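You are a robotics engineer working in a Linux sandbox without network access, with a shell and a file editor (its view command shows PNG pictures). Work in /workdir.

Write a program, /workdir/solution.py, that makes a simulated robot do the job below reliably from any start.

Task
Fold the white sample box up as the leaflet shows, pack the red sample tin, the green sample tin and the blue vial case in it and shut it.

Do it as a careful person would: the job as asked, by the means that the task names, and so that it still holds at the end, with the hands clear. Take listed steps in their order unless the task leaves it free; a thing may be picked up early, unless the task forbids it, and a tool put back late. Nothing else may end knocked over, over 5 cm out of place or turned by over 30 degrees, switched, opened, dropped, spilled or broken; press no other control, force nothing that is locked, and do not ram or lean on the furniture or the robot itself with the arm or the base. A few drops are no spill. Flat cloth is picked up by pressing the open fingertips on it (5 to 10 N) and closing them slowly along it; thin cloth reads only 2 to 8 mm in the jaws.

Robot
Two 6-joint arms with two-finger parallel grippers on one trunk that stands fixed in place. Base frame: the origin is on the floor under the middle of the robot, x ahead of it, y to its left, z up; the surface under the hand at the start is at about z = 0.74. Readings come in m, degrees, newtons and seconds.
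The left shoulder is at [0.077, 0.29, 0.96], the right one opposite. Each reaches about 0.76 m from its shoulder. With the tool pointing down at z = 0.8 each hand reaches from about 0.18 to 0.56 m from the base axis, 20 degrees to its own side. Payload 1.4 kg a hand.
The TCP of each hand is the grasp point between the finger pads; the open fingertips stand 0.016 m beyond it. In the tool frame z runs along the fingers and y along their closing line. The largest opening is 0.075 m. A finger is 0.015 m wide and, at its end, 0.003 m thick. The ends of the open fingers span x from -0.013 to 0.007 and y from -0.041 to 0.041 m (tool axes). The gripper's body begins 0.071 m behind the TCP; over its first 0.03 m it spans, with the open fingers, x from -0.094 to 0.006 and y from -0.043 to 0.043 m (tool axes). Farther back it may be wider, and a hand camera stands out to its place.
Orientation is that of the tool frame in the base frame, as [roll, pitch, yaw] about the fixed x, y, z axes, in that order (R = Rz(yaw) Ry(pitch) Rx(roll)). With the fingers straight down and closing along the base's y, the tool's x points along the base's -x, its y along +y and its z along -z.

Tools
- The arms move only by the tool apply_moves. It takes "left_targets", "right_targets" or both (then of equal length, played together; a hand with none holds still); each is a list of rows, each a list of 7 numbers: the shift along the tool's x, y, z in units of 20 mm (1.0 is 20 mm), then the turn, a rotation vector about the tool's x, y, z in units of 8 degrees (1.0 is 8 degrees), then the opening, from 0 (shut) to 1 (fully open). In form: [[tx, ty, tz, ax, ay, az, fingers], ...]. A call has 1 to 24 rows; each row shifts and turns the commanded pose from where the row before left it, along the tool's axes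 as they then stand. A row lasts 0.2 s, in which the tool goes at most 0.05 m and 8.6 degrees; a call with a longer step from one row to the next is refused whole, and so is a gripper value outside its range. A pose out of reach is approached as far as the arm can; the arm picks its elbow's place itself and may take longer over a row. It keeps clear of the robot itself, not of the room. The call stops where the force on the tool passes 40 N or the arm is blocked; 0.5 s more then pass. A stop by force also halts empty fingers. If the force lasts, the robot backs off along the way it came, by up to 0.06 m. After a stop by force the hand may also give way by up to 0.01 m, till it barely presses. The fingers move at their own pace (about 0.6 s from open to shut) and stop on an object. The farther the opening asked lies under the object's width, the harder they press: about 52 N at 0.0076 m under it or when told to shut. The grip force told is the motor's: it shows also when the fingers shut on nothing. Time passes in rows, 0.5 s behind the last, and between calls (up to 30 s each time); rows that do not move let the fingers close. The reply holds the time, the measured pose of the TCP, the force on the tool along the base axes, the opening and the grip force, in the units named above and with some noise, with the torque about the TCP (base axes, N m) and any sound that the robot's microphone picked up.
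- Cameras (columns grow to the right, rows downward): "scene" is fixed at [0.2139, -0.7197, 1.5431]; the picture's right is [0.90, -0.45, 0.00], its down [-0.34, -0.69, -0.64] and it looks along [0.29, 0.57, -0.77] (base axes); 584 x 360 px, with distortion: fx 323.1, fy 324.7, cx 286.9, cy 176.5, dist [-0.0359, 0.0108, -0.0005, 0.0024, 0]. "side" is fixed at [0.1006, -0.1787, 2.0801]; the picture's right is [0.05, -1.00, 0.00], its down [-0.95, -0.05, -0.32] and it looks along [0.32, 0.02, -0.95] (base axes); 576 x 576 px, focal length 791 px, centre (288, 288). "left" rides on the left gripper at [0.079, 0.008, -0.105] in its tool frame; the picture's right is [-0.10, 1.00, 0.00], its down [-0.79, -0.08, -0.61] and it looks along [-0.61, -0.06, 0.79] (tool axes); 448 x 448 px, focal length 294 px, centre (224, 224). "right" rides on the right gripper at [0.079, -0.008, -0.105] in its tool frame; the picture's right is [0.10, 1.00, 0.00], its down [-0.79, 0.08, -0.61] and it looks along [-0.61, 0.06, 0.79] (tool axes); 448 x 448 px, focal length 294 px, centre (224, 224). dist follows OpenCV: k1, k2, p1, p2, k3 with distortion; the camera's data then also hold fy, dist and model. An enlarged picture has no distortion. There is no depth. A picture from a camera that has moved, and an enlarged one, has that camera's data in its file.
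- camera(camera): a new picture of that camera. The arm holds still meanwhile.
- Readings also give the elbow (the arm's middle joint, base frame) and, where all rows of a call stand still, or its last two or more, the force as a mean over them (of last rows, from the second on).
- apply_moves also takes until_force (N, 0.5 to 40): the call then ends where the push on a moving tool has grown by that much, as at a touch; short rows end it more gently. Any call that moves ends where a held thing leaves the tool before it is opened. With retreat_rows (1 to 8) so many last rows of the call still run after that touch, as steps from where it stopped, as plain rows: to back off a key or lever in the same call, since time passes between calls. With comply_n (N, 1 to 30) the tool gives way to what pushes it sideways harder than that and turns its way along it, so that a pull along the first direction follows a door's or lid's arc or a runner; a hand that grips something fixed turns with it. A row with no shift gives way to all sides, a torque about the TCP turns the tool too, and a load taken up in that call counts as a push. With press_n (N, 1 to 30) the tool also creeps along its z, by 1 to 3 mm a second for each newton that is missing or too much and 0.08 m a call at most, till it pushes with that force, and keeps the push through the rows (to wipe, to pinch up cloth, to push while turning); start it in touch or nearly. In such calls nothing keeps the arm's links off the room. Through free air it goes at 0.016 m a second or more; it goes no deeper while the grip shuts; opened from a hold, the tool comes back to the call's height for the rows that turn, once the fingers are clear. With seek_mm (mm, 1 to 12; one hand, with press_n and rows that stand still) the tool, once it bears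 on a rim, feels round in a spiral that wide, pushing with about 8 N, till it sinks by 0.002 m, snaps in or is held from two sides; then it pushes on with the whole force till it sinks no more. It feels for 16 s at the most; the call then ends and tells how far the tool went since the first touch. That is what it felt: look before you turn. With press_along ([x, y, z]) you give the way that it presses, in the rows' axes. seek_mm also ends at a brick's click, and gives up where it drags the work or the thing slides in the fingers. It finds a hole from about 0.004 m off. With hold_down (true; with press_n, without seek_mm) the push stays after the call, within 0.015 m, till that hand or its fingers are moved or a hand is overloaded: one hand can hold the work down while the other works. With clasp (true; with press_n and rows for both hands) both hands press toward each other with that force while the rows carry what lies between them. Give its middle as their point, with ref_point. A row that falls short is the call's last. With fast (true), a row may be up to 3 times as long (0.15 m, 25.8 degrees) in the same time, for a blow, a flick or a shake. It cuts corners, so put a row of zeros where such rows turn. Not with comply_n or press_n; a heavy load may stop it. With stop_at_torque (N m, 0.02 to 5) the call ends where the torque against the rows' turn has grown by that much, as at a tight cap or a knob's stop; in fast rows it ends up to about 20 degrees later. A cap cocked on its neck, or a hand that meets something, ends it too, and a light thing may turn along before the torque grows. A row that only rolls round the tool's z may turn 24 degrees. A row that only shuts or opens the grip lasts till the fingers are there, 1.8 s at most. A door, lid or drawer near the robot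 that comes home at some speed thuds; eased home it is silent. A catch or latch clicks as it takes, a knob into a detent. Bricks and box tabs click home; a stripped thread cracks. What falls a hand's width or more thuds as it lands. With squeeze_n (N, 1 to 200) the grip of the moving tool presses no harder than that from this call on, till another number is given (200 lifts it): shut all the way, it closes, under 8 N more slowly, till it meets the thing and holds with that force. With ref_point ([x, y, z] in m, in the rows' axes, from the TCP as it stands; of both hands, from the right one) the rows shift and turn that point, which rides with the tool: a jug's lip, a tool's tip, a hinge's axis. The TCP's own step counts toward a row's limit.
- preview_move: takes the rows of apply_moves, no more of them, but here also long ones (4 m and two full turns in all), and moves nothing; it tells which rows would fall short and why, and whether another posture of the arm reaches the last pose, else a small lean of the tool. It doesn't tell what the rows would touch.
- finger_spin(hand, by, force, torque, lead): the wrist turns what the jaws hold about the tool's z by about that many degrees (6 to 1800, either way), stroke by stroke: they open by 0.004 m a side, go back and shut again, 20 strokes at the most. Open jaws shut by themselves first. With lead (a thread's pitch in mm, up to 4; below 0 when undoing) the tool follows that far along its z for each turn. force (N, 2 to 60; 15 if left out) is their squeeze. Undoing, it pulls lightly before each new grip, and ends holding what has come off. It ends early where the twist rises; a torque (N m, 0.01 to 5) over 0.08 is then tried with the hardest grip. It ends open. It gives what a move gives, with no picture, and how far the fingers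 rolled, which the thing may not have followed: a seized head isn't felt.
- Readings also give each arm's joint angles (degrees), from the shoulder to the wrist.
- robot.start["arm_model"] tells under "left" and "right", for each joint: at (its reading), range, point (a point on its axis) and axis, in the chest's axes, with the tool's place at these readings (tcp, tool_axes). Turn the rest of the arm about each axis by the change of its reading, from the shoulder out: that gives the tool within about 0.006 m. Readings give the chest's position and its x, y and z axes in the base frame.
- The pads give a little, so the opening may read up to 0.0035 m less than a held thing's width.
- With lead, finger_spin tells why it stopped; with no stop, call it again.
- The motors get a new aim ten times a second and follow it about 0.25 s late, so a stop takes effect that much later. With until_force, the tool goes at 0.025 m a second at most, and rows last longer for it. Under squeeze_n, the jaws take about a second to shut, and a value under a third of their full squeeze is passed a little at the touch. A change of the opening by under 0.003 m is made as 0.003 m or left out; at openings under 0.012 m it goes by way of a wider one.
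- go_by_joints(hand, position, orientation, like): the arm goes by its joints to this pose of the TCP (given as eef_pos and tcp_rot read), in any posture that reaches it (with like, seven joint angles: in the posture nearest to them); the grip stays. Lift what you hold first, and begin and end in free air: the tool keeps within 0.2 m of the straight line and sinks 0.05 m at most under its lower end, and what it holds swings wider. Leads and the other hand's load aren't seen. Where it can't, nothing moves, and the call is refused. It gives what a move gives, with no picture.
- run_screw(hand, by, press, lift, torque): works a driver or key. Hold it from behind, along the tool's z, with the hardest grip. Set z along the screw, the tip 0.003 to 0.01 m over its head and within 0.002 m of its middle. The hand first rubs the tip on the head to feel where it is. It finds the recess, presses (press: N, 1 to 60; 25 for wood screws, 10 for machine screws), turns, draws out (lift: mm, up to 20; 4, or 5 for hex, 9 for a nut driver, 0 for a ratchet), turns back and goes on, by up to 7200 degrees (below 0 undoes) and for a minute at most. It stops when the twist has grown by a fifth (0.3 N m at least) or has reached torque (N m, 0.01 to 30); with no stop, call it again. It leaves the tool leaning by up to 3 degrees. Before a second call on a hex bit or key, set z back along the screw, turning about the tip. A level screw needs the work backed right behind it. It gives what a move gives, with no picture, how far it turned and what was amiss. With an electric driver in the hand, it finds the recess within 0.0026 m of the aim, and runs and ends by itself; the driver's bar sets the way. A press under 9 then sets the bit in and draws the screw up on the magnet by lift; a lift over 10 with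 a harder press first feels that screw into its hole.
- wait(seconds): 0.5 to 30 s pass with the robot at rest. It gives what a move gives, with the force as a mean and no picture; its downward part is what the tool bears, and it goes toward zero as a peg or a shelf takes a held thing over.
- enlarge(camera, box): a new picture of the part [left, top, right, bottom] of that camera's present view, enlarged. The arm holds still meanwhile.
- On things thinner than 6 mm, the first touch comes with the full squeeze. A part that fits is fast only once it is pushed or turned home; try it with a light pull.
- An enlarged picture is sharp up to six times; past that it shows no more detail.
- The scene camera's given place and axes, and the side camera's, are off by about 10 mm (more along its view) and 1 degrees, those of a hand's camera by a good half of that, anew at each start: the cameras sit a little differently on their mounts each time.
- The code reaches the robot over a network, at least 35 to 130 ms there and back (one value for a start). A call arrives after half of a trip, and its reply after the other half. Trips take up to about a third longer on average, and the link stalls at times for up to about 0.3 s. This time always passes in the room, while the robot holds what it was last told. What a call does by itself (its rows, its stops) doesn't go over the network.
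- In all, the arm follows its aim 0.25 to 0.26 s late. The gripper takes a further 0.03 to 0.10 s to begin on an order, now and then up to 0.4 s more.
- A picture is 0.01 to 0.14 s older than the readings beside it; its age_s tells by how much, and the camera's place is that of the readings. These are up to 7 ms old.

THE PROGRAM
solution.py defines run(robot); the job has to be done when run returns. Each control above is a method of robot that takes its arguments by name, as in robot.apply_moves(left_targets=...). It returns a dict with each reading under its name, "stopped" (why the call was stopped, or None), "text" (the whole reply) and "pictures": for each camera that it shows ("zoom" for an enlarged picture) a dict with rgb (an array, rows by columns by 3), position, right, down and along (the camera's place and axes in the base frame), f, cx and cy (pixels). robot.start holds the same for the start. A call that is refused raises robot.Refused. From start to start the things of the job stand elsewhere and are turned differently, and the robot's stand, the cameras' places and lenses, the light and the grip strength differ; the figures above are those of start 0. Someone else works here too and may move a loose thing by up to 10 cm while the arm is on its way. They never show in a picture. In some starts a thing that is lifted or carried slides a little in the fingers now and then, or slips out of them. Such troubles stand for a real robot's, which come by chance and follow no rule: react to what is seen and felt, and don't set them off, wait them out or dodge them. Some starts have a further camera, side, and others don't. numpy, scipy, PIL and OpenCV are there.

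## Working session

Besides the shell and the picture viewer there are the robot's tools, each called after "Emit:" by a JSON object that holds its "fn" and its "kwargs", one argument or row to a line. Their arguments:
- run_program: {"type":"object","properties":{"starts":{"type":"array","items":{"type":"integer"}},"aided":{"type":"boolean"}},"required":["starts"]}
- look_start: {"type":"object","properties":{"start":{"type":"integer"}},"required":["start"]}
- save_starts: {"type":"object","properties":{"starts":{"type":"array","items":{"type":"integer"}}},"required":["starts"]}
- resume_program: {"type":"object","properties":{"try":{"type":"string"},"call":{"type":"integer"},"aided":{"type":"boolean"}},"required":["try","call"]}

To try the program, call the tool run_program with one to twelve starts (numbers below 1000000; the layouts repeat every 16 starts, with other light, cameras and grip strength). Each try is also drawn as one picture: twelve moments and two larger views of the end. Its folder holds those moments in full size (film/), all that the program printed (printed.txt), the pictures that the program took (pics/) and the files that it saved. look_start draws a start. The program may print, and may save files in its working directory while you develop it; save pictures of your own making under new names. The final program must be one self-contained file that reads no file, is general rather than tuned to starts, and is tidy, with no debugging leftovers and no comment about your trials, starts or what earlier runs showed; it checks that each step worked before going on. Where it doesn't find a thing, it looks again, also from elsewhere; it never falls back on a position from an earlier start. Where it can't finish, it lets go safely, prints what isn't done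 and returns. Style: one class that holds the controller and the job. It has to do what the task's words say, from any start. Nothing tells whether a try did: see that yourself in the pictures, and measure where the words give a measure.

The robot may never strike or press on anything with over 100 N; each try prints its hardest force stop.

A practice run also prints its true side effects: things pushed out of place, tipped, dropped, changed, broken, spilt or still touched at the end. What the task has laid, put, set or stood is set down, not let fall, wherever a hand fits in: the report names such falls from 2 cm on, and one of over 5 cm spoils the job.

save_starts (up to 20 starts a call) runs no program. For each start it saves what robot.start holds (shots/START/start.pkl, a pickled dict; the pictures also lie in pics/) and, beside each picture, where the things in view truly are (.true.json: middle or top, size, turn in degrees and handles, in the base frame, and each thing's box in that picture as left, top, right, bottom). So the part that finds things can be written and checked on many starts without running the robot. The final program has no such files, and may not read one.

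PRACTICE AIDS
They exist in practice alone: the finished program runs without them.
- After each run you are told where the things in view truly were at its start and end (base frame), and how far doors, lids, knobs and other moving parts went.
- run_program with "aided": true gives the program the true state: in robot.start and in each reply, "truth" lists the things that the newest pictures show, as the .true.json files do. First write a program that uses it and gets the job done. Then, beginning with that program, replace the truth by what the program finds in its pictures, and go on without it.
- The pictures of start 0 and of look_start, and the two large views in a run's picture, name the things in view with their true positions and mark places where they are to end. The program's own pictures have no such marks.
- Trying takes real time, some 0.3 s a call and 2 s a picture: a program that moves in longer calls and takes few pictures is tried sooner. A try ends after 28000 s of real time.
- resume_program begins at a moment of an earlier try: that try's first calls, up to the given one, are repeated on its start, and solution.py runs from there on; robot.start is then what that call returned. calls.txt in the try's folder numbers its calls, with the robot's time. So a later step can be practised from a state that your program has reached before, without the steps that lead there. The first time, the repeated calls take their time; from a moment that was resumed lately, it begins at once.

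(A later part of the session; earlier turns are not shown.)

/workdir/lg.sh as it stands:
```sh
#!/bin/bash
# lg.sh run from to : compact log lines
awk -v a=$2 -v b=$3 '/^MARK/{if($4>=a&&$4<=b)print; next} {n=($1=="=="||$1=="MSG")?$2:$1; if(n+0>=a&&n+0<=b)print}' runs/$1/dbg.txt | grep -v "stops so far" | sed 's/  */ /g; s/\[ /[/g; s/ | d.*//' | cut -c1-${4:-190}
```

Emit:
{"fn": "run_program", "kwargs": {
  "starts": [0,1,3,5,6,10],
  "aided": true
}}

```text
start 0: the program ran to its end; ended at 776 s after 392 calls; force stops 0; side effects: none; picture: runs/075_start0/film.png
truly, at the start (base frame, m): white sample box middle [0.515, -0.199, 0.741], turned 166.0 degrees; red sample tin middle [0.554, 0.121, 0.75], turned 42.0 degrees; white sample box inside top [0.515, -0.201, 0.743], turned 166.0 degrees; green sample tin middle [0.47, 0.084, 0.75], turned 9.0 degrees; blue vial case middle [0.654, 0.147, 0.75], turned -45.0 degrees; white sample box right side middle [0.407, -0.172, 0.741], turned to 0.0 degrees (shut 90.0, open 0.0); white sample box right front ear middle [0.434, -0.068, 0.741], turned to -0.0 degrees (shut 90.0, open 0.0); white sample box right back ear middle [0.382, -0.274, 0.741], turned to 0.0 degrees (shut 90.0, open 0.0); white sample box front wall middle [0.541, -0.096, 0.741], turned to -0.0 degrees (shut 90.0, open 0.0); white sample box wall top middle [0.548, -0.069, 0.741], turned to -0.0 degrees (shut 90.0, open 0.0); white sample box inner wall middle [0.555, -0.042, 0.741], turned to 0.0 degrees (shut 90.0, open 0.0); white sample box back wall middle [0.489, -0.302, 0.741], turned to -0.0 degrees (shut 90.0, open 0.0); white sample box right lid wing middle [0.366, -0.378, 0.741], turned to 0.0 degrees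 (shut 90.0, open 0.0); white sample box lid middle [0.464, -0.4, 0.741], turned to 0.0 degrees (shut 90.0, open 0.0); white sample box left side middle [0.623, -0.226, 0.741], turned to 0.0 degrees (shut 90.0, open 0.0); white sample box left front ear middle [0.649, -0.122, 0.741], turned to -0.0 degrees (shut 90.0, open 0.0)
truly, at the end (base frame, m): white sample box middle [0.405, -0.015, 0.741], turned -179.0 degrees; red sample tin middle [0.372, 0.012, 0.753], turned -48.0 degrees; white sample box inside top [0.405, -0.017, 0.743], turned -179.0 degrees; green sample tin middle [0.376, -0.042, 0.753], turned -79.0 degrees; blue vial case middle [0.654, 0.147, 0.75], turned -45.0 degrees; white sample box lid flap middle [0.407, -0.217, 0.912], turned to 69.7 degrees (shut 90.0, open 0.0); white sample box right side middle [0.319, -0.016, 0.766], turned to 90.6 degrees (shut 90.0, open 0.0); white sample box right back ear middle [0.347, -0.096, 0.766], turned to 87.0 degrees (shut 90.0, open 0.0); white sample box wall top middle [0.404, 0.063, 0.791], turned to 89.9 degrees (shut 90.0, open 0.0); white sample box lid middle [0.407, -0.181, 0.834], turned to 10.5 degrees (shut 90.0, open 0.0); white sample box right lid wing middle [0.327, -0.169, 0.848], turned to 96.2 degrees (shut 90.0, open 0.0); white sample box back wall middle [0.406, -0.115, 0.758], turned to 41.5 degrees (shut 90.0, open 0.0); white sample box inner wall middle [0.404, 0.059, 0.766], turned to 89.3 degrees (shut 90.0, open 0.0); white sample box left back ear middle [0.465, -0.093, 0.766], turned to 89.7 degrees (shut 90.0, open 0.0); white sample box front wall middle [0.404, 0.066, 0.766], turned to 89.4 degrees (shut 90.0, open 0.0); white sample box left side middle [0.491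, -0.015, 0.766], turned to 90.3 degrees (shut 90.0, open 0.0)
truly, parts that move: white sample box right side turns from 90 (shut) to 0 (open) degrees: 0 at the start, -0.1 to 159.7 on the way, 90.6 at the end; white sample box right front ear turns from 90 (shut) to 0 (open) degrees: -0 at the start, -74.5 to 154.1 on the way, 89.6 at the end; white sample box right back ear turns from 90 (shut) to 0 (open) degrees: 0 at the start, -74.5 to 159.5 on the way, 87 at the end; white sample box front wall turns from 90 (shut) to 0 (open) degrees: -0 at the start, -0.7 to 90.7 on the way, 89.4 at the end; white sample box wall top turns from 90 (shut) to 0 (open) degrees: -0 at the start, -1 to 90.7 on the way, 89.9 at the end; white sample box inner wall turns from 90 (shut) to 0 (open) degrees: 0 at the start, -0.1 to 137.7 on the way, 89.3 at the end; white sample box back wall turns from 90 (shut) to 0 (open) degrees: -0 at the start, -1.2 to 90.5 on the way, 41.5 at the end; white sample box right lid wing turns from 90 (shut) to 0 (open) degrees: 0 at the start, 0 to 165.4 on the way, 96.2 at the end
  287 again: fold the far wing
  356 pack the blue vial case MISHAP a pose is out of reach
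  362 again: pack the blue vial case
  362 pack the blue vial case MISHAP a pose is out of reach
  368 again: pack the blue vial case
  368 pack the blue vial case MISHAP a pose is out of reach
  374 again: pack the blue vial case
  374 pack the blue vial case MISHAP a pose is out of reach
  380 again: pack the blue vial case
  380 pack the blue vial case MISHAP a pose is out of reach
FAILED 386 30 could not pack the blue vial case: a pose is out of reach back=42 flap=70 lid=10 nbe=87 nw=96 | d [-0.7 0.1 -2.1 0.5] t0

start 1: the program ran to its end; ended at 916 s after 440 calls; force stops 3, the hardest at 48 N; side effects: none; picture: runs/075_start1/film.png
truly, at the start (base frame, m): white sample box middle [0.413, -0.06, 0.741], turned -168.0 degrees; red sample tin middle [0.609, 0.261, 0.75], turned -163.0 degrees; white sample box inside top [0.413, -0.062, 0.743], turned -168.0 degrees; green sample tin middle [0.442, 0.226, 0.75], turned -116.0 degrees; blue vial case middle [0.313, 0.186, 0.75], turned -86.0 degrees; white sample box right side middle [0.304, -0.084, 0.741], turned to 0.0 degrees (shut 90.0, open 0.0); white sample box right back ear middle [0.327, -0.187, 0.741], turned to 0.0 degrees (shut 90.0, open 0.0); white sample box back wall middle [0.435, -0.164, 0.741], turned to -0.0 degrees (shut 90.0, open 0.0); white sample box right front ear middle [0.281, 0.021, 0.741], turned to -0.0 degrees (shut 90.0, open 0.0); white sample box inner wall middle [0.378, 0.098, 0.741], turned to 0.0 degrees (shut 90.0, open 0.0); white sample box front wall middle [0.39, 0.044, 0.741], turned to -0.0 degrees (shut 90.0, open 0.0); white sample box right lid wing middle [0.359, -0.287, 0.741], turned to 0.0 degrees (shut 90.0, open 0.0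); white sample box wall top middle [0.384, 0.071, 0.741], turned to -0.0 degrees (shut 90.0, open 0.0); white sample box lid middle [0.457, -0.263, 0.741], turned to 0.0 degrees (shut 90.0, open 0.0); white sample box left side middle [0.521, -0.036, 0.741], turned to 0.0 degrees (shut 90.0, open 0.0); white sample box left back ear middle [0.544, -0.139, 0.741], turned to 0.0 degrees (shut 90.0, open 0.0)
truly, at the end (base frame, m): white sample box middle [0.403, -0.01, 0.741], turned 179.0 degrees; red sample tin middle [0.373, 0.021, 0.753], turned 106.0 degrees; white sample box inside top [0.403, -0.012, 0.743], turned 179.0 degrees; green sample tin middle [0.373, -0.037, 0.753], turned 165.0 degrees; blue vial case middle [0.437, 0.002, 0.753], turned -89.0 degrees; white sample box wall top middle [0.404, 0.068, 0.791], turned to 88.4 degrees (shut 90.0, open 0.0); white sample box lid flap middle [0.404, 0.06, 0.773], turned to 87.8 degrees (shut 90.0, open 0.0); white sample box front wall middle [0.404, 0.072, 0.766], turned to 89.4 degrees (shut 90.0, open 0.0); white sample box inner wall middle [0.404, 0.064, 0.767], turned to 90.8 degrees (shut 90.0, open 0.0); white sample box right front ear middle [0.347, 0.069, 0.766], turned to 89.6 degrees (shut 90.0, open 0.0); white sample box left front ear middle [0.461, 0.067, 0.766], turned to 89.6 degrees (shut 90.0, open 0.0); white sample box lid middle [0.403, -0.017, 0.792], turned to 91.6 degrees (shut 90.0, open 0.0); white sample box right lid wing middle [0.322, -0.013, 0.773], turned to 94.3 degrees (shut 90.0, open 0.0); white sample box left lid wing middle [0.482, -0.015, 0.773], turned to 97.6 degrees (shut 90.0, open 0.0); white sample box right side middle [0.316, -0.009, 0.766], turned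 to 90.2 degrees (shut 90.0, open 0.0); white sample box left side middle [0.489, -0.011, 0.766], turned to 90.2 degrees (shut 90.0, open 0.0)
truly, parts that move: white sample box right side turns from 90 (shut) to 0 (open) degrees: 0 at the start, 0 to 158.5 on the way, 90.2 at the end; white sample box right back ear turns from 90 (shut) to 0 (open) degrees: 0 at the start, -70.4 to 159.9 on the way, 89.6 at the end; white sample box back wall turns from 90 (shut) to 0 (open) degrees: -0 at the start, -1.3 to 90.5 on the way, 89.6 at the end; white sample box right front ear turns from 90 (shut) to 0 (open) degrees: -0 at the start, -70.4 to 153.9 on the way, 89.6 at the end; white sample box inner wall turns from 90 (shut) to 0 (open) degrees: 0 at the start, -0.1 to 138.2 on the way, 90.8 at the end; white sample box front wall turns from 90 (shut) to 0 (open) degrees: -0 at the start, -0.6 to 90.7 on the way, 89.4 at the end; white sample box right lid wing turns from 90 (shut) to 0 (open) degrees: 0 at the start, 0 to 162.4 on the way, 94.3 at the end; white sample box wall top turns from 90 (shut) to 0 (open) degrees: -0 at the start, -0.8 to 89.1 on the way, 88.4 at the end
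  34 raise the near side MISHAP a move was cut short (stopped in row 2 (right hand): the force on the tool passed its limit at 48 N (the readings are from after the stop); the
  40 again: raise the near side
  47 raise the near side MISHAP a move was cut short (stopped in row 24 (right hand): the force on the tool passed its limit at 42 N (the readings are from after the stop); th
  53 again: raise the near side
  60 raise the near side MISHAP a move was cut short (stopped in row 24 (right hand): the force on the tool passed its limit at 40 N (the readings are from after the stop); th
  67 again: raise the near side
  154 break the crease of the far side MISHAP the box is not where it was
  160 again: break the crease of the far side
DONE t=909 fw=98 flap=88 lid=92 nw=94 | d [11.6 -0.1 -4.7 0.2] t0

start 3: the program ran to its end; ended at 910 s after 438 calls; force stops 3, the hardest at 40 N; side effects: none; picture: runs/075_start3/film.png
truly, at the start (base frame, m): white sample box middle [0.458, -0.235, 0.741], turned 169.0 degrees; red sample tin middle [0.377, 0.067, 0.75], turned 139.0 degrees; white sample box inside top [0.458, -0.237, 0.743], turned 169.0 degrees; green sample tin middle [0.39, 0.223, 0.75], turned 59.0 degrees; blue vial case middle [0.557, 0.104, 0.75], turned 110.0 degrees; white sample box right side middle [0.349, -0.214, 0.741], turned to 0.0 degrees (shut 90.0, open 0.0); white sample box right front ear middle [0.37, -0.109, 0.741], turned to -0.0 degrees (shut 90.0, open 0.0); white sample box front wall middle [0.478, -0.131, 0.741], turned to -0.0 degrees (shut 90.0, open 0.0); white sample box wall top middle [0.484, -0.103, 0.741], turned to -0.0 degrees (shut 90.0, open 0.0); white sample box right back ear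 middle [0.33, -0.318, 0.741], turned to 0.0 degrees (shut 90.0, open 0.0); white sample box inner wall middle [0.489, -0.077, 0.741], turned to 0.0 degrees (shut 90.0, open 0.0); white sample box back wall middle [0.438, -0.34, 0.741], turned to -0.0 degrees (shut 90.0, open 0.0); white sample box left side middle [0.568, -0.256, 0.741], turned to 0.0 degrees (shut 90.0, open 0.0); white sample box left front ear middle [0.588, -0.151, 0.741], turned to -0.0 degrees (shut 90.0, open 0.0); white sample box right lid wing middle [0.32, -0.423, 0.741], turned to 0.0 degrees (shut 90.0, open 0.0); white sample box left back ear middle [0.548, -0.36, 0.741], turned to 0.0 degrees (shut 90.0, open 0.0)
truly, at the end (base frame, m): white sample box middle [0.39, -0.003, 0.741], turned -179.0 degrees; red sample tin middle [0.358, 0.028, 0.753], turned 98.0 degrees; white sample box inside top [0.39, -0.005, 0.743], turned -179.0 degrees; green sample tin middle [0.358, -0.031, 0.753], turned -20.0 degrees; blue vial case middle [0.42, 0.009, 0.753], turned 91.0 degrees; white sample box wall top middle [0.389, 0.076, 0.791], turned to 89.2 degrees (shut 90.0, open 0.0); white sample box lid flap middle [0.389, 0.067, 0.773], turned to 87.8 degrees (shut 90.0, open 0.0); white sample box front wall middle [0.389, 0.079, 0.766], turned to 89.4 degrees (shut 90.0, open 0.0); white sample box inner wall middle [0.389, 0.072, 0.766], turned to 90.0 degrees (shut 90.0, open 0.0); white sample box right front ear middle [0.332, 0.074, 0.766], turned to 89.6 degrees (shut 90.0, open 0.0); white sample box left front ear middle [0.446, 0.077, 0.766], turned to 89.6 degrees (shut 90.0, open 0.0); white sample box lid middle [0.39, -0.01, 0.792], turned to 91.7 degrees (shut 90.0,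 open 0.0); white sample box right lid wing middle [0.31, -0.008, 0.773], turned to 95.3 degrees (shut 90.0, open 0.0); white sample box left lid wing middle [0.47, -0.005, 0.773], turned to 97.6 degrees (shut 90.0, open 0.0); white sample box right side middle [0.304, -0.005, 0.766], turned to 90.3 degrees (shut 90.0, open 0.0); white sample box left side middle [0.477, -0.001, 0.766], turned to 90.4 degrees (shut 90.0, open 0.0)
truly, parts that move: white sample box right side turns from 90 (shut) to 0 (open) degrees: 0 at the start, 0 to 160.1 on the way, 90.3 at the end; white sample box right front ear turns from 90 (shut) to 0 (open) degrees: -0 at the start, -75.6 to 154.1 on the way, 89.6 at the end; white sample box front wall turns from 90 (shut) to 0 (open) degrees: -0 at the start, -1.4 to 90.7 on the way, 89.4 at the end; white sample box wall top turns from 90 (shut) to 0 (open) degrees: -0 at the start, -0.9 to 89.7 on the way, 89.2 at the end; white sample box right back ear turns from 90 (shut) to 0 (open) degrees: 0 at the start, -75.5 to 159.8 on the way, 89.6 at the end; white sample box inner wall turns from 90 (shut) to 0 (open) degrees: 0 at the start, -0.1 to 138.4 on the way, 90 at the end; white sample box back wall turns from 90 (shut) to 0 (open) degrees: -0 at the start, -1.2 to 90.5 on the way, 89.7 at the end; white sample box left side turns from 90 (shut) to 0 (open) degrees: 0 at the start, 0 to 159 on the way, 90.4 at the end
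  35 draw the blank near MISHAP a move was cut short (stopped in row 5 (right hand): the force on the tool passed its limit at 40 N (the readings are from after the stop); the
  41 again: draw the blank near
  52 slide the blank to the left MISHAP a move was cut short (stopped in row 13 (right hand): the force on the tool passed its limit at 40 N (the readings are from after the stop); th
  58 again: slide the blank to the left
  109 break the crease of the near side MISHAP a move was cut short (stopped in row 4 (right hand): the force on the tool passed its limit at 40 N (the readings are from after the stop); the
  115 again: break the crease of the near side
DONE t=903 fw=98 flap=88 lid=92 nw=95 | d [-4.8 10.8 -1.8 1.4] t0

start 5: the program ran to its end; ended at 106 s after 78 calls; force stops 0; side effects: none; picture: runs/075_start5/film.png
truly, at the start (base frame, m): white sample box middle [0.492, -0.259, 0.741], turned -179.0 degrees; red sample tin middle [0.477, -0.009, 0.75], turned 140.0 degrees; white sample box inside top [0.493, -0.261, 0.743], turned -179.0 degrees; green sample tin middle [0.501, 0.12, 0.75], turned 150.0 degrees; blue vial case middle [0.597, 0.014, 0.75], turned -170.0 degrees; white sample box right side middle [0.381, -0.261, 0.741], turned to 0.0 degrees (shut 90.0, open 0.0); white sample box right front ear middle [0.38, -0.153, 0.741], turned to -0.0 degrees (shut 90.0, open 0.0); white sample box right back ear middle [0.383, -0.366, 0.741], turned to 0.0 degrees (shut 90.0, open 0.0); white sample box front wall middle [0.491, -0.153, 0.741], turned to -0.0 degrees (shut 90.0, open 0.0); white sample box wall top middle [0.491, -0.125, 0.741], turned to -0.0 degrees (shut 90.0, open 0.0); white sample box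 back wall middle [0.494, -0.366, 0.741], turned to -0.0 degrees (shut 90.0, open 0.0); white sample box inner wall middle [0.491, -0.098, 0.741], turned to 0.0 degrees (shut 90.0, open 0.0); white sample box right lid wing middle [0.394, -0.471, 0.741], turned to 0.0 degrees (shut 90.0, open 0.0); white sample box lid middle [0.495, -0.467, 0.741], turned to 0.0 degrees (shut 90.0, open 0.0); white sample box left side middle [0.604, -0.258, 0.741], turned to 0.0 degrees (shut 90.0, open 0.0); white sample box left front ear middle [0.602, -0.151, 0.741], turned to -0.0 degrees (shut 90.0, open 0.0)
truly, at the end (base frame, m): white sample box middle [0.492, -0.259, 0.741], turned -179.0 degrees; red sample tin middle [0.477, -0.009, 0.75], turned 140.0 degrees; white sample box inside top [0.493, -0.261, 0.743], turned -179.0 degrees; green sample tin middle [0.501, 0.12, 0.75], turned 150.0 degrees; blue vial case middle [0.597, 0.014, 0.75], turned -170.0 degrees; white sample box right back ear middle [0.383, -0.366, 0.741], turned to 0.0 degrees (shut 90.0, open 0.0); white sample box right front ear middle [0.38, -0.153, 0.741], turned to -0.0 degrees (shut 90.0, open 0.0); white sample box right side middle [0.381, -0.261, 0.741], turned to 0.0 degrees (shut 90.0, open 0.0); white sample box inner wall middle [0.491, -0.098, 0.741], turned to 0.0 degrees (shut 90.0, open 0.0); white sample box wall top middle [0.491, -0.125, 0.741], turned to -0.0 degrees (shut 90.0, open 0.0); white sample box right lid wing middle [0.394, -0.471, 0.741], turned to 0.0 degrees (shut 90.0, open 0.0); white sample box front wall middle [0.491, -0.153, 0.741], turned to -0.0 degrees (shut 90.0, open 0.0); white sample box back wall middle [0.494, -0.366, 0.741], turned to -0.0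 degrees (shut 90.0, open 0.0); white sample box lid middle [0.495, -0.467, 0.741], turned to 0.0 degrees (shut 90.0, open 0.0); white sample box left front ear middle [0.602, -0.151, 0.741], turned to -0.0 degrees (shut 90.0, open 0.0); white sample box left back ear middle [0.605, -0.364, 0.741], turned to 0.0 degrees (shut 90.0, open 0.0)
truly, parts that move: white sample box right side turns from 90 (shut) to 0 (open) degrees: 0 at the start, 0 to 0 on the way, 0 at the end; white sample box right front ear turns from 90 (shut) to 0 (open) degrees: -0 at the start, -0 to -0 on the way, -0 at the end; white sample box right back ear turns from 90 (shut) to 0 (open) degrees: 0 at the start, 0 to 0 on the way, 0 at the end; white sample box front wall turns from 90 (shut) to 0 (open) degrees: -0 at the start, -0 to -0 on the way, -0 at the end; white sample box wall top turns from 90 (shut) to 0 (open) degrees: -0 at the start, -0 to -0 on the way, -0 at the end; white sample box back wall turns from 90 (shut) to 0 (open) degrees: -0 at the start, -0 to -0 on the way, -0 at the end; white sample box inner wall turns from 90 (shut) to 0 (open) degrees: 0 at the start, 0 to 0 on the way, 0 at the end; white sample box right lid wing turns from 90 (shut) to 0 (open) degrees: 0 at the start, 0 to 0 on the way, 0 at the end
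  10 find the blank MISHAP the camera does not make out its fingertips
  16 again: find the blank
  24 find the blank MISHAP the camera does not make out its fingertips
  30 again: find the blank
  38 find the blank MISHAP the camera does not make out its fingertips
  44 again: find the blank
  52 find the blank MISHAP the camera does not make out its fingertips
  58 again: find the blank
  66 find the blank MISHAP the camera does not make out its fingertips
FAILED 72 0 could not find the blank: the camera does not make out its fingertips  | d [-1.2 -2.2 -1.1 -0.1] t0

start 6: the program ran to its end; ended at 803 s after 385 calls; force stops 0; side effects: none; picture: runs/075_start6/film.png
truly, at the start (base frame, m): white sample box middle [0.353, -0.139, 0.741], turned -156.0 degrees; red sample tin middle [0.654, 0.135, 0.75], turned -54.0 degrees; white sample box inside top [0.354, -0.141, 0.743], turned -156.0 degrees; green sample tin middle [0.516, 0.075, 0.75], turned -105.0 degrees; blue vial case middle [0.432, 0.291, 0.75], turned -61.0 degrees; white sample box right side middle [0.251, -0.184, 0.741], turned to 0.0 degrees (shut 90.0, open 0.0); white sample box front wall middle [0.31, -0.042, 0.741], turned to -0.0 degrees (shut 90.0, open 0.0); white sample box right front ear middle [0.208, -0.086, 0.741], turned to -0.0 degrees (shut 90.0, open 0.0); white sample box inner wall middle [0.288, 0.009, 0.741], turned to 0.0 degrees (shut 90.0, open 0.0); white sample box wall top middle [0.299, -0.016, 0.741], turned to -0.0 degrees (shut 90.0, open 0.0); white sample box back wall middle [0.396, -0.237, 0.741], turned to -0.0 degrees (shut 90.0, open 0.0); white sample box right back ear middle [0.294, -0.281, 0.741], turned to 0.0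 degrees (shut 90.0, open 0.0); white sample box left side middle [0.455, -0.095, 0.741], turned to 0.0 degrees (shut 90.0, open 0.0); white sample box left front ear middle [0.411, 0.004, 0.741], turned to -0.0 degrees (shut 90.0, open 0.0); white sample box left back ear middle [0.497, -0.191, 0.741], turned to 0.0 degrees (shut 90.0, open 0.0); white sample box lid middle [0.436, -0.329, 0.741], turned to 0.0 degrees (shut 90.0, open 0.0)
truly, at the end (base frame, m): white sample box middle [0.394, -0.005, 0.741], turned -179.0 degrees; red sample tin middle [0.365, 0.028, 0.753], turned -144.0 degrees; white sample box inside top [0.394, -0.007, 0.743], turned -179.0 degrees; green sample tin middle [0.365, -0.027, 0.753], turned 157.0 degrees; blue vial case middle [0.431, 0.013, 0.753], turned -89.0 degrees; white sample box wall top middle [0.392, 0.073, 0.791], turned to 88.5 degrees (shut 90.0, open 0.0); white sample box front wall middle [0.392, 0.077, 0.766], turned to 89.4 degrees (shut 90.0, open 0.0); white sample box lid flap middle [0.392, 0.065, 0.771], turned to 87.3 degrees (shut 90.0, open 0.0); white sample box inner wall middle [0.392, 0.069, 0.767], turned to 90.7 degrees (shut 90.0, open 0.0); white sample box right front ear middle [0.335, 0.072, 0.766], turned to 89.6 degrees (shut 90.0, open 0.0); white sample box left front ear middle [0.45, 0.074, 0.766], turned to 89.6 degrees (shut 90.0, open 0.0); white sample box lid middle [0.394, -0.012, 0.791], turned to 92.3 degrees (shut 90.0, open 0.0); white sample box right lid wing middle [0.313, -0.011, 0.772], turned to 94.9 degrees (shut 90.0, open 0.0); white sample box left lid wing middle [0.474, -0.007, 0.772], turned to 96.7 degrees (shut 90.0, open 0.0); white sample box right side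 middle [0.308, -0.007, 0.766], turned to 90.7 degrees (shut 90.0, open 0.0); white sample box left side middle [0.481, -0.003, 0.766], turned to 89.2 degrees (shut 90.0, open 0.0)
truly, parts that move: white sample box right side turns from 90 (shut) to 0 (open) degrees: 0 at the start, 0 to 159.5 on the way, 90.7 at the end; white sample box front wall turns from 90 (shut) to 0 (open) degrees: -0 at the start, -0.7 to 90.7 on the way, 89.4 at the end; white sample box right front ear turns from 90 (shut) to 0 (open) degrees: -0 at the start, -73.7 to 153.6 on the way, 89.6 at the end; white sample box inner wall turns from 90 (shut) to 0 (open) degrees: 0 at the start, 0 to 137.9 on the way, 90.7 at the end; white sample box wall top turns from 90 (shut) to 0 (open) degrees: -0 at the start, -0.8 to 90.2 on the way, 88.5 at the end; white sample box back wall turns from 90 (shut) to 0 (open) degrees: -0 at the start, -1.2 to 90.5 on the way, 89.9 at the end; white sample box right back ear turns from 90 (shut) to 0 (open) degrees: 0 at the start, -73.7 to 160 on the way, 89.8 at the end; white sample box left side turns from 90 (shut) to 0 (open) degrees: 0 at the start, 0 to 158.4 on the way, 89.2 at the end
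  18 again: move the green sample tin out of the way
  45 raise the far side MISHAP a move was cut short (left hand out of reach, approached as far as the arm can: row 16 (row 16: the arm would meet the robot's body; short by 0
  51 again: raise the far side
DONE t=797 fw=97 flap=87 lid=92 nw=95 | d [ 9.9 1.3 -2.9 1.1] t0

start 10: the program ran to its end; ended at 823 s after 406 calls; force stops 0; side effects: shipper lid is still touched; picture: runs/075_start10/film.png
truly, at the start (base frame, m): white sample box middle [0.48, -0.111, 0.741], turned 177.0 degrees; red sample tin middle [0.591, 0.116, 0.75], turned 165.0 degrees; white sample box inside top [0.48, -0.113, 0.743], turned 177.0 degrees; green sample tin middle [0.348, 0.104, 0.75], turned -113.0 degrees; blue vial case middle [0.47, 0.178, 0.75], turned -85.0 degrees; white sample box right side middle [0.369, -0.105, 0.741], turned to 0.0 degrees (shut 90.0, open 0.0); white sample box right back ear middle [0.364, -0.211, 0.741], turned to 0.0 degrees (shut 90.0, open 0.0); white sample box right front ear middle [0.375, 0.002, 0.741], turned to -0.0 degrees (shut 90.0, open 0.0); white sample box back wall middle [0.474, -0.217, 0.741], turned to -0.0 degrees (shut 90.0, open 0.0); white sample box right lid wing middle [0.368, -0.316, 0.741], turned to 0.0 degrees (shut 90.0, open 0.0); white sample box front wall middle [0.485, -0.005, 0.741], turned to -0.0 degrees (shut 90.0, open 0.0); white sample box wall top middle [0.487, 0.023, 0.741], turned to -0.0 degrees (shut 90.0, open 0.0); white sample box inner wall middle [0.488, 0.05, 0.741], turned to 0.0 degrees (shut 90.0, open 0.0); white sample box lid middle [0.469, -0.318, 0.741], turned to 0.0 degrees (shut 90.0, open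 0.0); white sample box left side middle [0.591, -0.117, 0.741], turned to 0.0 degrees (shut 90.0, open 0.0); white sample box left back ear middle [0.585, -0.223, 0.741], turned to 0.0 degrees (shut 90.0, open 0.0)
truly, at the end (base frame, m): white sample box middle [0.443, 0.016, 0.741], turned 144.0 degrees; red sample tin middle [0.431, 0.06, 0.753], turned 45.0 degrees; white sample box inside top [0.442, 0.014, 0.743], turned 144.0 degrees; green sample tin middle [0.402, 0.013, 0.753], turned 136.0 degrees; blue vial case middle [0.472, 0.007, 0.753], turned -124.0 degrees; white sample box lid middle [0.386, -0.062, 0.86], turned to 38.3 degrees (shut 90.0, open 0.0); white sample box left lid wing middle [0.462, -0.095, 0.86], turned to 94.5 degrees (shut 90.0, open 0.0); white sample box lid flap middle [0.404, -0.038, 0.935], turned to 84.4 degrees (shut 90.0, open 0.0); white sample box left back ear middle [0.444, -0.082, 0.766], turned to 89.9 degrees (shut 90.0, open 0.0); white sample box right lid wing middle [0.332, 0.001, 0.86], turned to 92.7 degrees (shut 90.0, open 0.0); white sample box back wall middle [0.387, -0.06, 0.763], turned to 59.3 degrees (shut 90.0, open 0.0); white sample box left side middle [0.513, -0.036, 0.766], turned to 90.2 degrees (shut 90.0, open 0.0); white sample box right back ear middle [0.349, -0.013, 0.766], turned to 90.0 degrees (shut 90.0, open 0.0); white sample box wall top middle [0.49, 0.079, 0.791], turned to 87.9 degrees (shut 90.0, open 0.0); white sample box right side middle [0.373, 0.067, 0.766], turned to 90.1 degrees (shut 90.0, open 0.0); white sample box left front ear middle [0.536, 0.045, 0.766], turned to 89.6 degrees (shut 90.0, open 0.0)
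truly, parts that move: white sample box right side turns from 90 (shut) to 0 (open) degrees: 0 at the start, 0 to 160 on the way, 90.1 at the end; white sample box right back ear turns from 90 (shut) to 0 (open) degrees: 0 at the start, -75.4 to 159.9 on the way, 90 at the end; white sample box right front ear turns from 90 (shut) to 0 (open) degrees: -0 at the start, -75.4 to 154.3 on the way, 89.6 at the end; white sample box back wall turns from 90 (shut) to 0 (open) degrees: -0 at the start, -1.2 to 90.5 on the way, 59.3 at the end; white sample box right lid wing turns from 90 (shut) to 0 (open) degrees: 0 at the start, 0 to 159.8 on the way, 92.7 at the end; white sample box front wall turns from 90 (shut) to 0 (open) degrees: -0 at the start, -0.9 to 90.7 on the way, 89.4 at the end; white sample box wall top turns from 90 (shut) to 0 (open) degrees: -0 at the start, -0.7 to 89.8 on the way, 87.9 at the end; white sample box inner wall turns from 90 (shut) to 0 (open) degrees: 0 at the start, -0.1 to 138.3 on the way, 91.3 at the end
  362 shut the lid MISHAP a pose is out of reach
  368 again: shut the lid
  370 shut the lid MISHAP the box is not where it was
  376 again: shut the lid
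  378 shut the lid MISHAP the box is not where it was
  384 again: shut the lid
  386 shut the lid MISHAP the box is not where it was
  392 again: shut the lid
  394 shut the lid MISHAP the box is not where it was
FAILED 400 31 could not shut the lid: the box is not where it was back=60 fw=94 flap=84 inner=91 lid=39 nw=93 top=88 | d [-15.8 169.5 -2.4 -39. ] t0
```

```bash
cd /workdir; ./lg.sh 075_start0 352 368 230; echo; ./lg.sh 075_start10 325 376 230
```

```text
353 set down l [-31. -26.1 3.2] e [-1.3 -0.2 -0.8] r [-0.2 0.4 -0.2] F [-1.5 1.7 6.4] w 47.7 g 35 back=42 flap=70 lid=11 nbe=87
356 items r [370.8 10.4 2.2] y164 m1.0 T[372. 12. 2.5 -48. 0. ]; g [375.9 -45.8 -5.5] y164 m0.7 T[376. -42. 2.5 -79. 0. ];
MARK 30 call 356 t=741
== 356 t=741 pack the blue vial case back=42 flap=70 lid=10 nbe=87
== 356 t=741 MISHAP a pose is out of reach back=42 flap=70 lid=10 nbe=87
== 362 t=747 pack the blue vial case back=42 flap=70 lid=10 nbe=87 nw=96
== 362 t=747 MISHAP a pose is out of reach back=42 flap=70 lid=10 nbe=87 nw=96
== 368 t=753 pack the blue vial case back=42 flap=70 lid=10 nbe=87 nw=96
== 368 t=753 MISHAP a pose is out of reach back=42 flap=70 lid=10 nbe=87 nw=96

326 set down l [-33.4 31.5 5.4] e [-3.4 -0.1 1.4] r [0.1 0.4 0.1] F [-1.5 0.6 7.7] w 47.3 g 35 back=43 flap=69 lid=12 nbe=92
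329 items r [354.9 16.7 -2.6] y3 m0.5 T[348. 8. 2.5 76. 0. ];
MARK 29 call 329 t=694
== 329 t=694 pack the green sample tin back=42 flap=69 lid=12 nbe=92
331 items g [337.5 261.3 -3.4] y1 m0.4 T[339. 247. -0.5 -113. 0. ]; b [422.4 263.7 -5.6] y0 m0.6 T[422. 245. -0.5 -2. 0. ];
333 picked l [-50.9 274.2 -2.4] e [-1.5 1.6 -3.4] r [0.4 0.1 -0.2] F [-1.7 0.4 6. ] w 47.8 g 35 back=42 fw=95 flap=69 lid=12 nw=93
336 look l ok 32 - 7 dp [0.6 -0.8 -0.4] dr [0. 0.1 0.1] 
336 items g [1.8 -0.4 -3.7] y2 m0.5 T[345. -56. 59.5 169. 0. ];
338 set down l [-31.7 -26. 1.7] e [-2.4 1.2 -2.3] r [0.2 0.5 -0.2] F [-0.4 -0.2 7.7] w 47.8 g 34 back=42 flap=69 lid=12 nbe=87
341 items r [353.8 14.6 -5. ] y164 m2.5 T[347. 7. 2.5 76. 0. ]; g [356.1 -39.3 -4.6] y164 m0.6 T[347. -47. 2.5 169. 0. ];
MARK 30 call 341 t=720
== 341 t=720 pack the blue vial case back=40 flap=69 lid=11 nbe=86
343 items b [419.1 262.2 -4.3] y0 m0.5 T[422. 245. -0.5 -2. 0. ];
345 picked l [30.2 272.1 -2.8] e [-2.5 -0. -3.9] r [0.5 0.3 0.1] F [-0.3 1.6 6.1] w 41.5 g 34 back=40 fw=95 flap=69 lid=11 nbe=86 nw=93
348 look l ok 76 - 23 dp [1.3 0.7 0.9] dr [-0.1 -0. -0.2] 
348 items b [4.1 -0.4 -3.6] y0 m0.6 T[410. -21. 56.5 -93. 0. ];
350 set down l [31. 12.3 1.5] e [-3.1 0.2 -2.5] r [0.2 0.5 0.1] F [-2.7 2.2 7.2] w 41.5 g 35 back=40 flap=69 lid=11
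353 items r [353.8 18.1 -0.2] y180 m0.4 T[348. 7. 2.5 76. 0. ]; g [352.9 -42. -7.6] y3 m1.1 T[347. -47. 2.5 169. 0. ]; b [417.4 -1.9 -4.4] y90 m0.8 T[410. -14. 2.5 -92. 0. ];
MARK 31 call 353 t=746
== 353 t=746 shut the lid back=40 flap=69 lid=11
355 look l ok 107 - 47 dp [-0.5 -2.9 -0.1] dr [0. 0.2 -0. ] back=44(1, 0) lid=8(0, 0)
357 behind r [-3.9 -209.9 52.1] e [-3.5 1.6 -0.4] r [-0.3 0.1 0.3] F [3.2 -1.3 -1.9] w 75.0 g 0 back=40 fw=95 flap=69 lid=11 nw=93
358 over r [-2.9 -96.6 82. ] e [-2.9 5.3 1.4] r [0.6 0.3 -0. ] F [4.4 -1.9 -1.9] w 75.0 g 0 back=88 fw=95 lid=17 nw=93
359 over r [-2.3 -56.1 54.1] e [-2.3 2.4 2.1] r [0.5 0.7 -0.1] F [0.1 -2.2 4.3] w 75.0 g 0 back=90 flap=69 lid=59 nw=93 top=88
362 look l ok 126 - 43 dp [-59.1 148.9 -0.2] dr [0.1 0. -2.5] lid=74(0, 0) flap=71(30, 10)
== 362 t=763 MISHAP a pose is out of reach back=90 fw=95 flap=69 lid=61 nw=93 top=88
== 368 t=773 shut the lid back=80 fw=95 flap=69 lid=46 nw=93 top=88
370 look l BAD 5 - 97 dp [0. -0. 0.] dr [-0. -0. -0.] back=90(0, 0) lid=74(0, 68)
== 370 t=776 MISHAP the box is not where it was back=63 fw=95 flap=142 inner=91 lid=53 nw=93 top=88
== 376 t=785 shut the lid back=64 fw=94 flap=132 inner=91 lid=43 nw=93 top=88
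```

```bash
cd /workdir && ./lg.sh 075_start1 0 80 210; echo; ./lg.sh 075_start3 28 120 210; ls runs/075_start5/pics | tr '\n' ' '
```

```text
== 2 t=2 find the blank
7 look r ok 223 - 0 dp [1.3 -1.4 -1. ] dr [-0.8 3.7 -2.9] 
10 look l ok 355 - 0 dp [-6.5 12.1 -11.9] dr [5.6 -0.3 -1.5] 
== 10 t=14 find the items
12 items g [430.3 230.2 -0.8] y2 m0.5 T[442. 226. -0.5 -116. 0. ]; b [302.4 190.9 -5. ] y95 m0.8 T[313. 186. -0.5 -86. 0. ];
14 items r [592.2 260.6 3.9] y5 m0.6 T[609. 261. -0.5 -163. 0. ]; g [434. 231.3 -6.5] y167 m2.1 T[442. 226. -0.5 -116. 0. ];
edge 269.8747535913393 route namespace(first='near side', second='far side', straight=array([404., -58., 0.]), bench=array([390., -8., 0.]), nearer=array([404., -58.]), drawn=array([401.9, -56.6, 13. ]), stage=
 [401.9, -56.6, 13. ],
 [401.9, -56.6, 13. ],
 [401.9, -56.6, 13. ],
 [401.9, -56.6, 13. ],
 [401.9, -56.6, 13. ],
 [401.9, -56.6, 13. ],
 [401.9, -56.6, 13. ],
 [401.9, -56.6, 13. ],
 [401.9, -56.6, 13. ],
 [402.3, -56.9, 10.4],
 [402.7, -57.2, 7.8],
 [403.1, -57.4, 5.2],
 [403.6, -57.7, 2.6],
 [404. , -58. , 0. ],
 [401.2, -48. , 0. ],
 [398.4, -38. , 0. ],
 [395.6, -28. , 0. ],
 [392.8, -18. , 0. ],
 [390. , -8. , 0. ]]))
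MARK 2 call 14 t=20
== 14 t=20 move the blue vial case out of the way
16 items g [414.3 228.7 0. ] y49 m6.1 T[442. 226. -0.5 -116. 0. ]; b [299.3 184.5 -3. ] y94 m0.4 T[313. 186. -0.5 -86. 0. ];
18 picked l [-49.1 258.8 0.4] e [-3.5 0.8 -0.6] r [0.2 0.5 0.1] F [-0.7 -0.4 8.8] w 41.5 g 37
21 set down l [-6.8 317.9 -0.4] e [0.2 1.6 -1.4] r [0.5 -0.1 0. ] F [0.3 -0.1 5.2] w 41.5 g 36
24 items g [425.7 229.5 -3.5] y2 m0.5 T[442. 226. -0.5 -116. 0. ]; b [321.8 252.3 -5. ] y180 m0.6 T[337. 249. -0.5 0. 0. ];
MARK 3 call 24 t=44
== 24 t=44 move the green sample tin out of the way
MARK 4 call 24 t=44
== 24 t=44 move the red sample tin out of the way
MARK 5 call 24 t=44
== 24 t=44 draw the blank near
MARK 6 call 24 t=44
== 24 t=44 slide the blank to the left
MARK 7 call 24 t=44
== 24 t=44 raise the near side
27 look r ok 152 - 1 dp [-0.3 -5.8 -2. ] dr [-0.7 0.1 -0.2] ns=-0(13, 0)
31 bite near side 42 0 -3.5 r [-114.7 -35.1 -2. ] e [-1.1 0. -3.1] r [0.3 0.3 -0.3] F [-6.6 -1.9 24.7] w 46.4 g 11
33 roll r [-104.3 -34.8 12. ] e [1.6 0.2 -5.9] r [-0.2 -1.7 -0.1] F [-20.7 -7.3 24.9] w 45.5 g 6 ns=44
 MSG 34 stopped in row 2 (right hand): the force on the tool passed its limit at 48 N (the readings are from after the stop); the commanded pose is now the measured one
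== 34 t=67 MISHAP a move was cut short (stopped in row 2 (right hand): the force on the tool passed its limit at 48 N (the readings are from after the stop); the commanded pose is now the measured one) front=1 
== 40 t=74 raise the near side ns=19
42 look r ok 85 - 22 dp [-11. -4.7 -0.2] dr [-0.1 0.1 1.9] ns=-0(0, 0)
46 bite near side 42 0 -3.5 r [-112.5 -35.7 -2.4] e [0.9 -0.6 -3.5] r [0.1 -0.1 0. ] F [-3.9 -0.3 23.9] w 43.8 g 13 ns=21
 MSG 47 stopped in row 24 (right hand): the force on the tool passed its limit at 42 N (the readings are from after the stop); the commanded pose is now the measured one
== 47 t=92 MISHAP a move was cut short (stopped in row 24 (right hand): the force on the tool passed its limit at 42 N (the readings are from after the stop); the commanded pose is now the measured one) ns=61
== 53 t=99 raise the near side ns=32
55 look r ok 79 - 25 dp [-13. -3. 0.] dr [0.1 0. 1.6] ns=-0(0, 0)
59 bite near side 40 0 -2.5 r [-108.5 -34.6 -2.6] e [4.8 0.2 -4.2] r [0.1 -0.9 0.1] F [-5.8 -2.4 23.4] w 45.2 g 10 ns=33
 MSG 60 stopped in row 24 (right hand): the force on the tool passed its limit at 40 N (the readings are from after the stop); the commanded pose is now the measured one
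== 60 t=117 MISHAP a move was cut short (stopped in row 24 (right hand): the force on the tool passed its limit at 40 N (the readings are from after the stop); the commanded pose is now the measured one) ns=77
 MSG 61 stopped in row 3 (right hand): the held thing left the tool; the commanded pose is now the measured one
== 67 t=124 raise the near side ns=41
70 look r ok 157 - 25 dp [-21.3 0.5 1.2] dr [-0. 0. 1.9] 
72 look r ok 158 - 14 dp [-0.5 0.9 -0.4] dr [-0. 0.1 0. ] 
74 slid r [-71.6 -24.9 -0.5] e [-5.2 -2.4 -3.5] r [0.1 1.2 -0.9] F [8. -0.4 10.5] w 74.8 g 0 ns=40
77 look r ok 172 - 31 dp [0.9 -0.7 2.1] dr [0.1 -0.4 -1.6] 
79 look r ok 87 - 38 dp [0.2 -1.2 -0.6] dr [-0.3 0.1 0.1] ns=-0(0, 0)

30 items g [396.8 224.5 -3.8] y6 m0.5 T[390. 223. -0.5 59. 0. ]; b [485.8 248.3 -5.2] y108 m0.6 T[478. 250. -0.5 110. 0. ];
MARK 5 call 30 t=58
== 30 t=58 draw the blank near
33 look r ok 135 - 0 dp [0.8 -0.2 -0.1] dr [-0. -0.1 -0.1] 
 MSG 35 stopped in row 5 (right hand): the force on the tool passed its limit at 40 N (the readings are from after the stop); the commanded pose is now the measured one
== 35 t=70 MISHAP a move was cut short (stopped in row 5 (right hand): the force on the tool passed its limit at 40 N (the readings are from after the stop); the commanded pose is now the measured one)
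== 41 t=76 draw the blank near
43 look r ok 145 - 0 dp [15. 3.8 -0.2] dr [-0. 0. -0.2] 
45 slid r [-62. -32.5 -0.8] e [-5.3 -2.1 -3.8] r [-0. 0.8 -0.1] F [8. 1.1 10.2] w 74.9 g 0
48 look r ok 135 - 0 dp [-0.3 0.5 0.6] dr [0. -0.2 -0.6] 
MARK 6 call 48 t=87
== 48 t=87 slide the blank to the left
50 look r ok 136 - 1 dp [-0.8 0.1 -0.6] dr [-0. 0.1 0.2] 
 MSG 52 stopped in row 13 (right hand): the force on the tool passed its limit at 40 N (the readings are from after the stop); the commanded pose is now the measured one
== 52 t=97 MISHAP a move was cut short (stopped in row 13 (right hand): the force on the tool passed its limit at 40 N (the readings are from after the stop); the commanded pose is now the measured one)
== 58 t=103 slide the blank to the left
60 look r ok 151 - 0 dp [-2.4 -79.9 -0. ] dr [-0. 0.1 -2.8] 
62 look r ok 138 - 0 dp [5.3 -1.5 -0.4] dr [-0.2 -0.3 0.1] 
64 slid r [-8.8 31.1 0.7] e [3.9 2.1 -2.3] r [0.9 -0. -0.2] F [1.4 -8.6 13.4] w 74.9 g 0
67 look r ok 149 - 0 dp [2.7 3.5 -0.1] dr [-0. 0.1 -1.1] 
MARK 7 call 67 t=120
== 67 t=120 raise the far side
69 look r ok 215 - 1 dp [0.5 -0.7 1.2] dr [-0. 0.5 0.2] fs=1(39, 0)
73 bite far side 54 0 -2.0 r [105.6 -42.3 -3. ] e [-7.9 2.3 -5.6] r [0.2 1.8 0.1] F [5.3 3.5 22.8] w 45.4 g 5
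75 roll r [95.1 -44. 21.2] e [-7.4 1. 0.3] r [0.2 -0.1 -0.3] F [-4.2 -0.3 20. ] w 44.8 g 9 fs=57
78 look r ok 193 - 4 dp [-0.3 1.2 0.1] dr [-0.1 0.1 -0.2] fs=28(18, 0)
82 look l ok 216 - 0 dp [-5. 0.5 -1. ] dr [0.1 0.2 0.1] 
85 look r ok 73 - 1 dp [-2.7 0.3 -1. ] dr [0.1 0.6 -0.1] fs=29(33, 0)
86 high r [148.4 -45.4 14.9] e [-5.4 0.3 -4.8] r [-0.2 1.2 -0.1] F [2.8 0.8 -1.6] w 0.0 g 46 fs=28
87 low r [143.9 -44.7 12. ] e [1.4 0. -1.7] r [0. 0.1 0. ] F [7.2 1.3 -1. ] w 0.0 g 46 fs=28
88 leg 39 r [134.5 -45.5 16.4] e [0.5 -0.5 -0.2] r [0.3 -0.2 -0.1] F [9.1 1.1 -1.4] w 0.0 g 46 fs=35
89 leg 59 r [125.8 -45.8 25.5] e [4.5 -0.8 -2.4] r [0.1 -0.7 -0.2] F [6.6 0.4 -1.3] w 0.0 g 46 fs=48
90 leg 79 r [103.8 -46.1 36.9] e [-1.6 -1.1 -0.5] r [-0.3 0.3 0.1] F [8.3 0.5 -0.5] w 0.0 g 46 fs=77
91 leg 99 r [80.7 -45. 41.1] e [-7.6 -1.4 -1.2] r [-0.7 1.8 0.1] F [-1.3 -1.1 1.7] w 0.0 g 46 fs=98
92 leg 120 r [74.8 -45.3 35.2] e [0.3 -0.4 -4.7] r [-0.7 -0.4 0.4] F [-1.9 -0.9 2.2] w 0.0 g 46 fs=109
93 leg 140 r [58.6 -45.1 27.8] e [-3.4 0.1 -4.7] r [-0.1 0.7 0.2] F [2.3 0.6 5.9] w 0.0 g 46 fbe=-3 ffe=-3 fs=136
94 leg 160 r [53. -46.3 21.8] e [1.9 -1.3 2.7] r [0.1 -0.5 -0.4] F [9.2 -0.4 15.4] w 0.0 g 46 fbe=-19 ffe=-19 fs=144
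95 peak r [48.6 -46.3 13.4] e [-2.5 -1.3 -5.7] r [-1.1 -0.4 0.2] F [3.4 0.1 12.7] w 0.0 g 46 fbe=-72 ffe=-72 fs=159
97 look r ok 75 - 8 dp [3.3 4. -0.2] dr [-0.1 -0.2 1.7] fs=90(34, 1) ffe=-30(0, 0) fbe=-37(14, 7)
MARK 8 call 97 t=182
== 97 t=182 set the box straight fbe=-37 ffe=-37
101 look r ok 151 - 23 dp [1.4 -1.5 -0.1] dr [-0.2 0.1 -0. ] fs=90(0, 0)
102 gripped r [83.6 -46.8 16.6] e [-2.9 -1.8 -5.4] r [-0.6 0.7 -0.2] F [3.8 1.3 -2. ] w 4.5 g 0 fbe=-37 ffe=-37
105 look r ok 135 - 23 dp [0.1 -1.5 0.1] dr [-0.1 0.1 0.3] fs=87(0, 0)
MARK 9 call 105 t=199
== 105 t=199 break the crease of the near side fbe=-37 ffe=-37 fs=88
107 look r ok 138 - 1 dp [1.4 1.5 -1.3] dr [-0.5 0.2 -0.2] ns=1(11, 0)
 MSG 109 stopped in row 4 (right hand): the force on the tool passed its limit at 40 N (the readings are from after the stop); the commanded pose is now the measured one
== 109 t=208 MISHAP a move was cut short (stopped in row 4 (right hand): the force on the tool passed its limit at 40 N (the readings are from after the stop); the commanded pose is now the measured one) fbe=-3
== 115 t=214 break the crease of the near side fbe=-36 fs=88 ns=1
117 look r ok 132 - 0 dp [1.3 1.3 -0.3] dr [-0.1 0.1 0.6] ns=1(3, 0)
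000_left.json 000_left.png 000_right.json 000_right.png 000_scene.json 000_scene.png 000_side.json 000_side.png 003_side.json 003_side.png 004_scene.json 004_scene.png 008_right.json 008_right.png 012_left.json 012_left.png 020_side.json 020_side.png 021_scene.json 021_scene.png 025_right.json 025_right.png 029_left.json 029_left.png 037_side.json 037_side.png 038_scene.json 038_scene.png 042_right.json 042_right.png 046_left.json 046_left.png 054_side.json 054_side.png 055_scene.json 055_scene.png 059_right.json 059_right.png 063_left.json 063_left.png 071_side.json 071_side.png 072_scene.json 072_scene.png 076_right.json 076_right.png 080_left.json 080_left.png 
```

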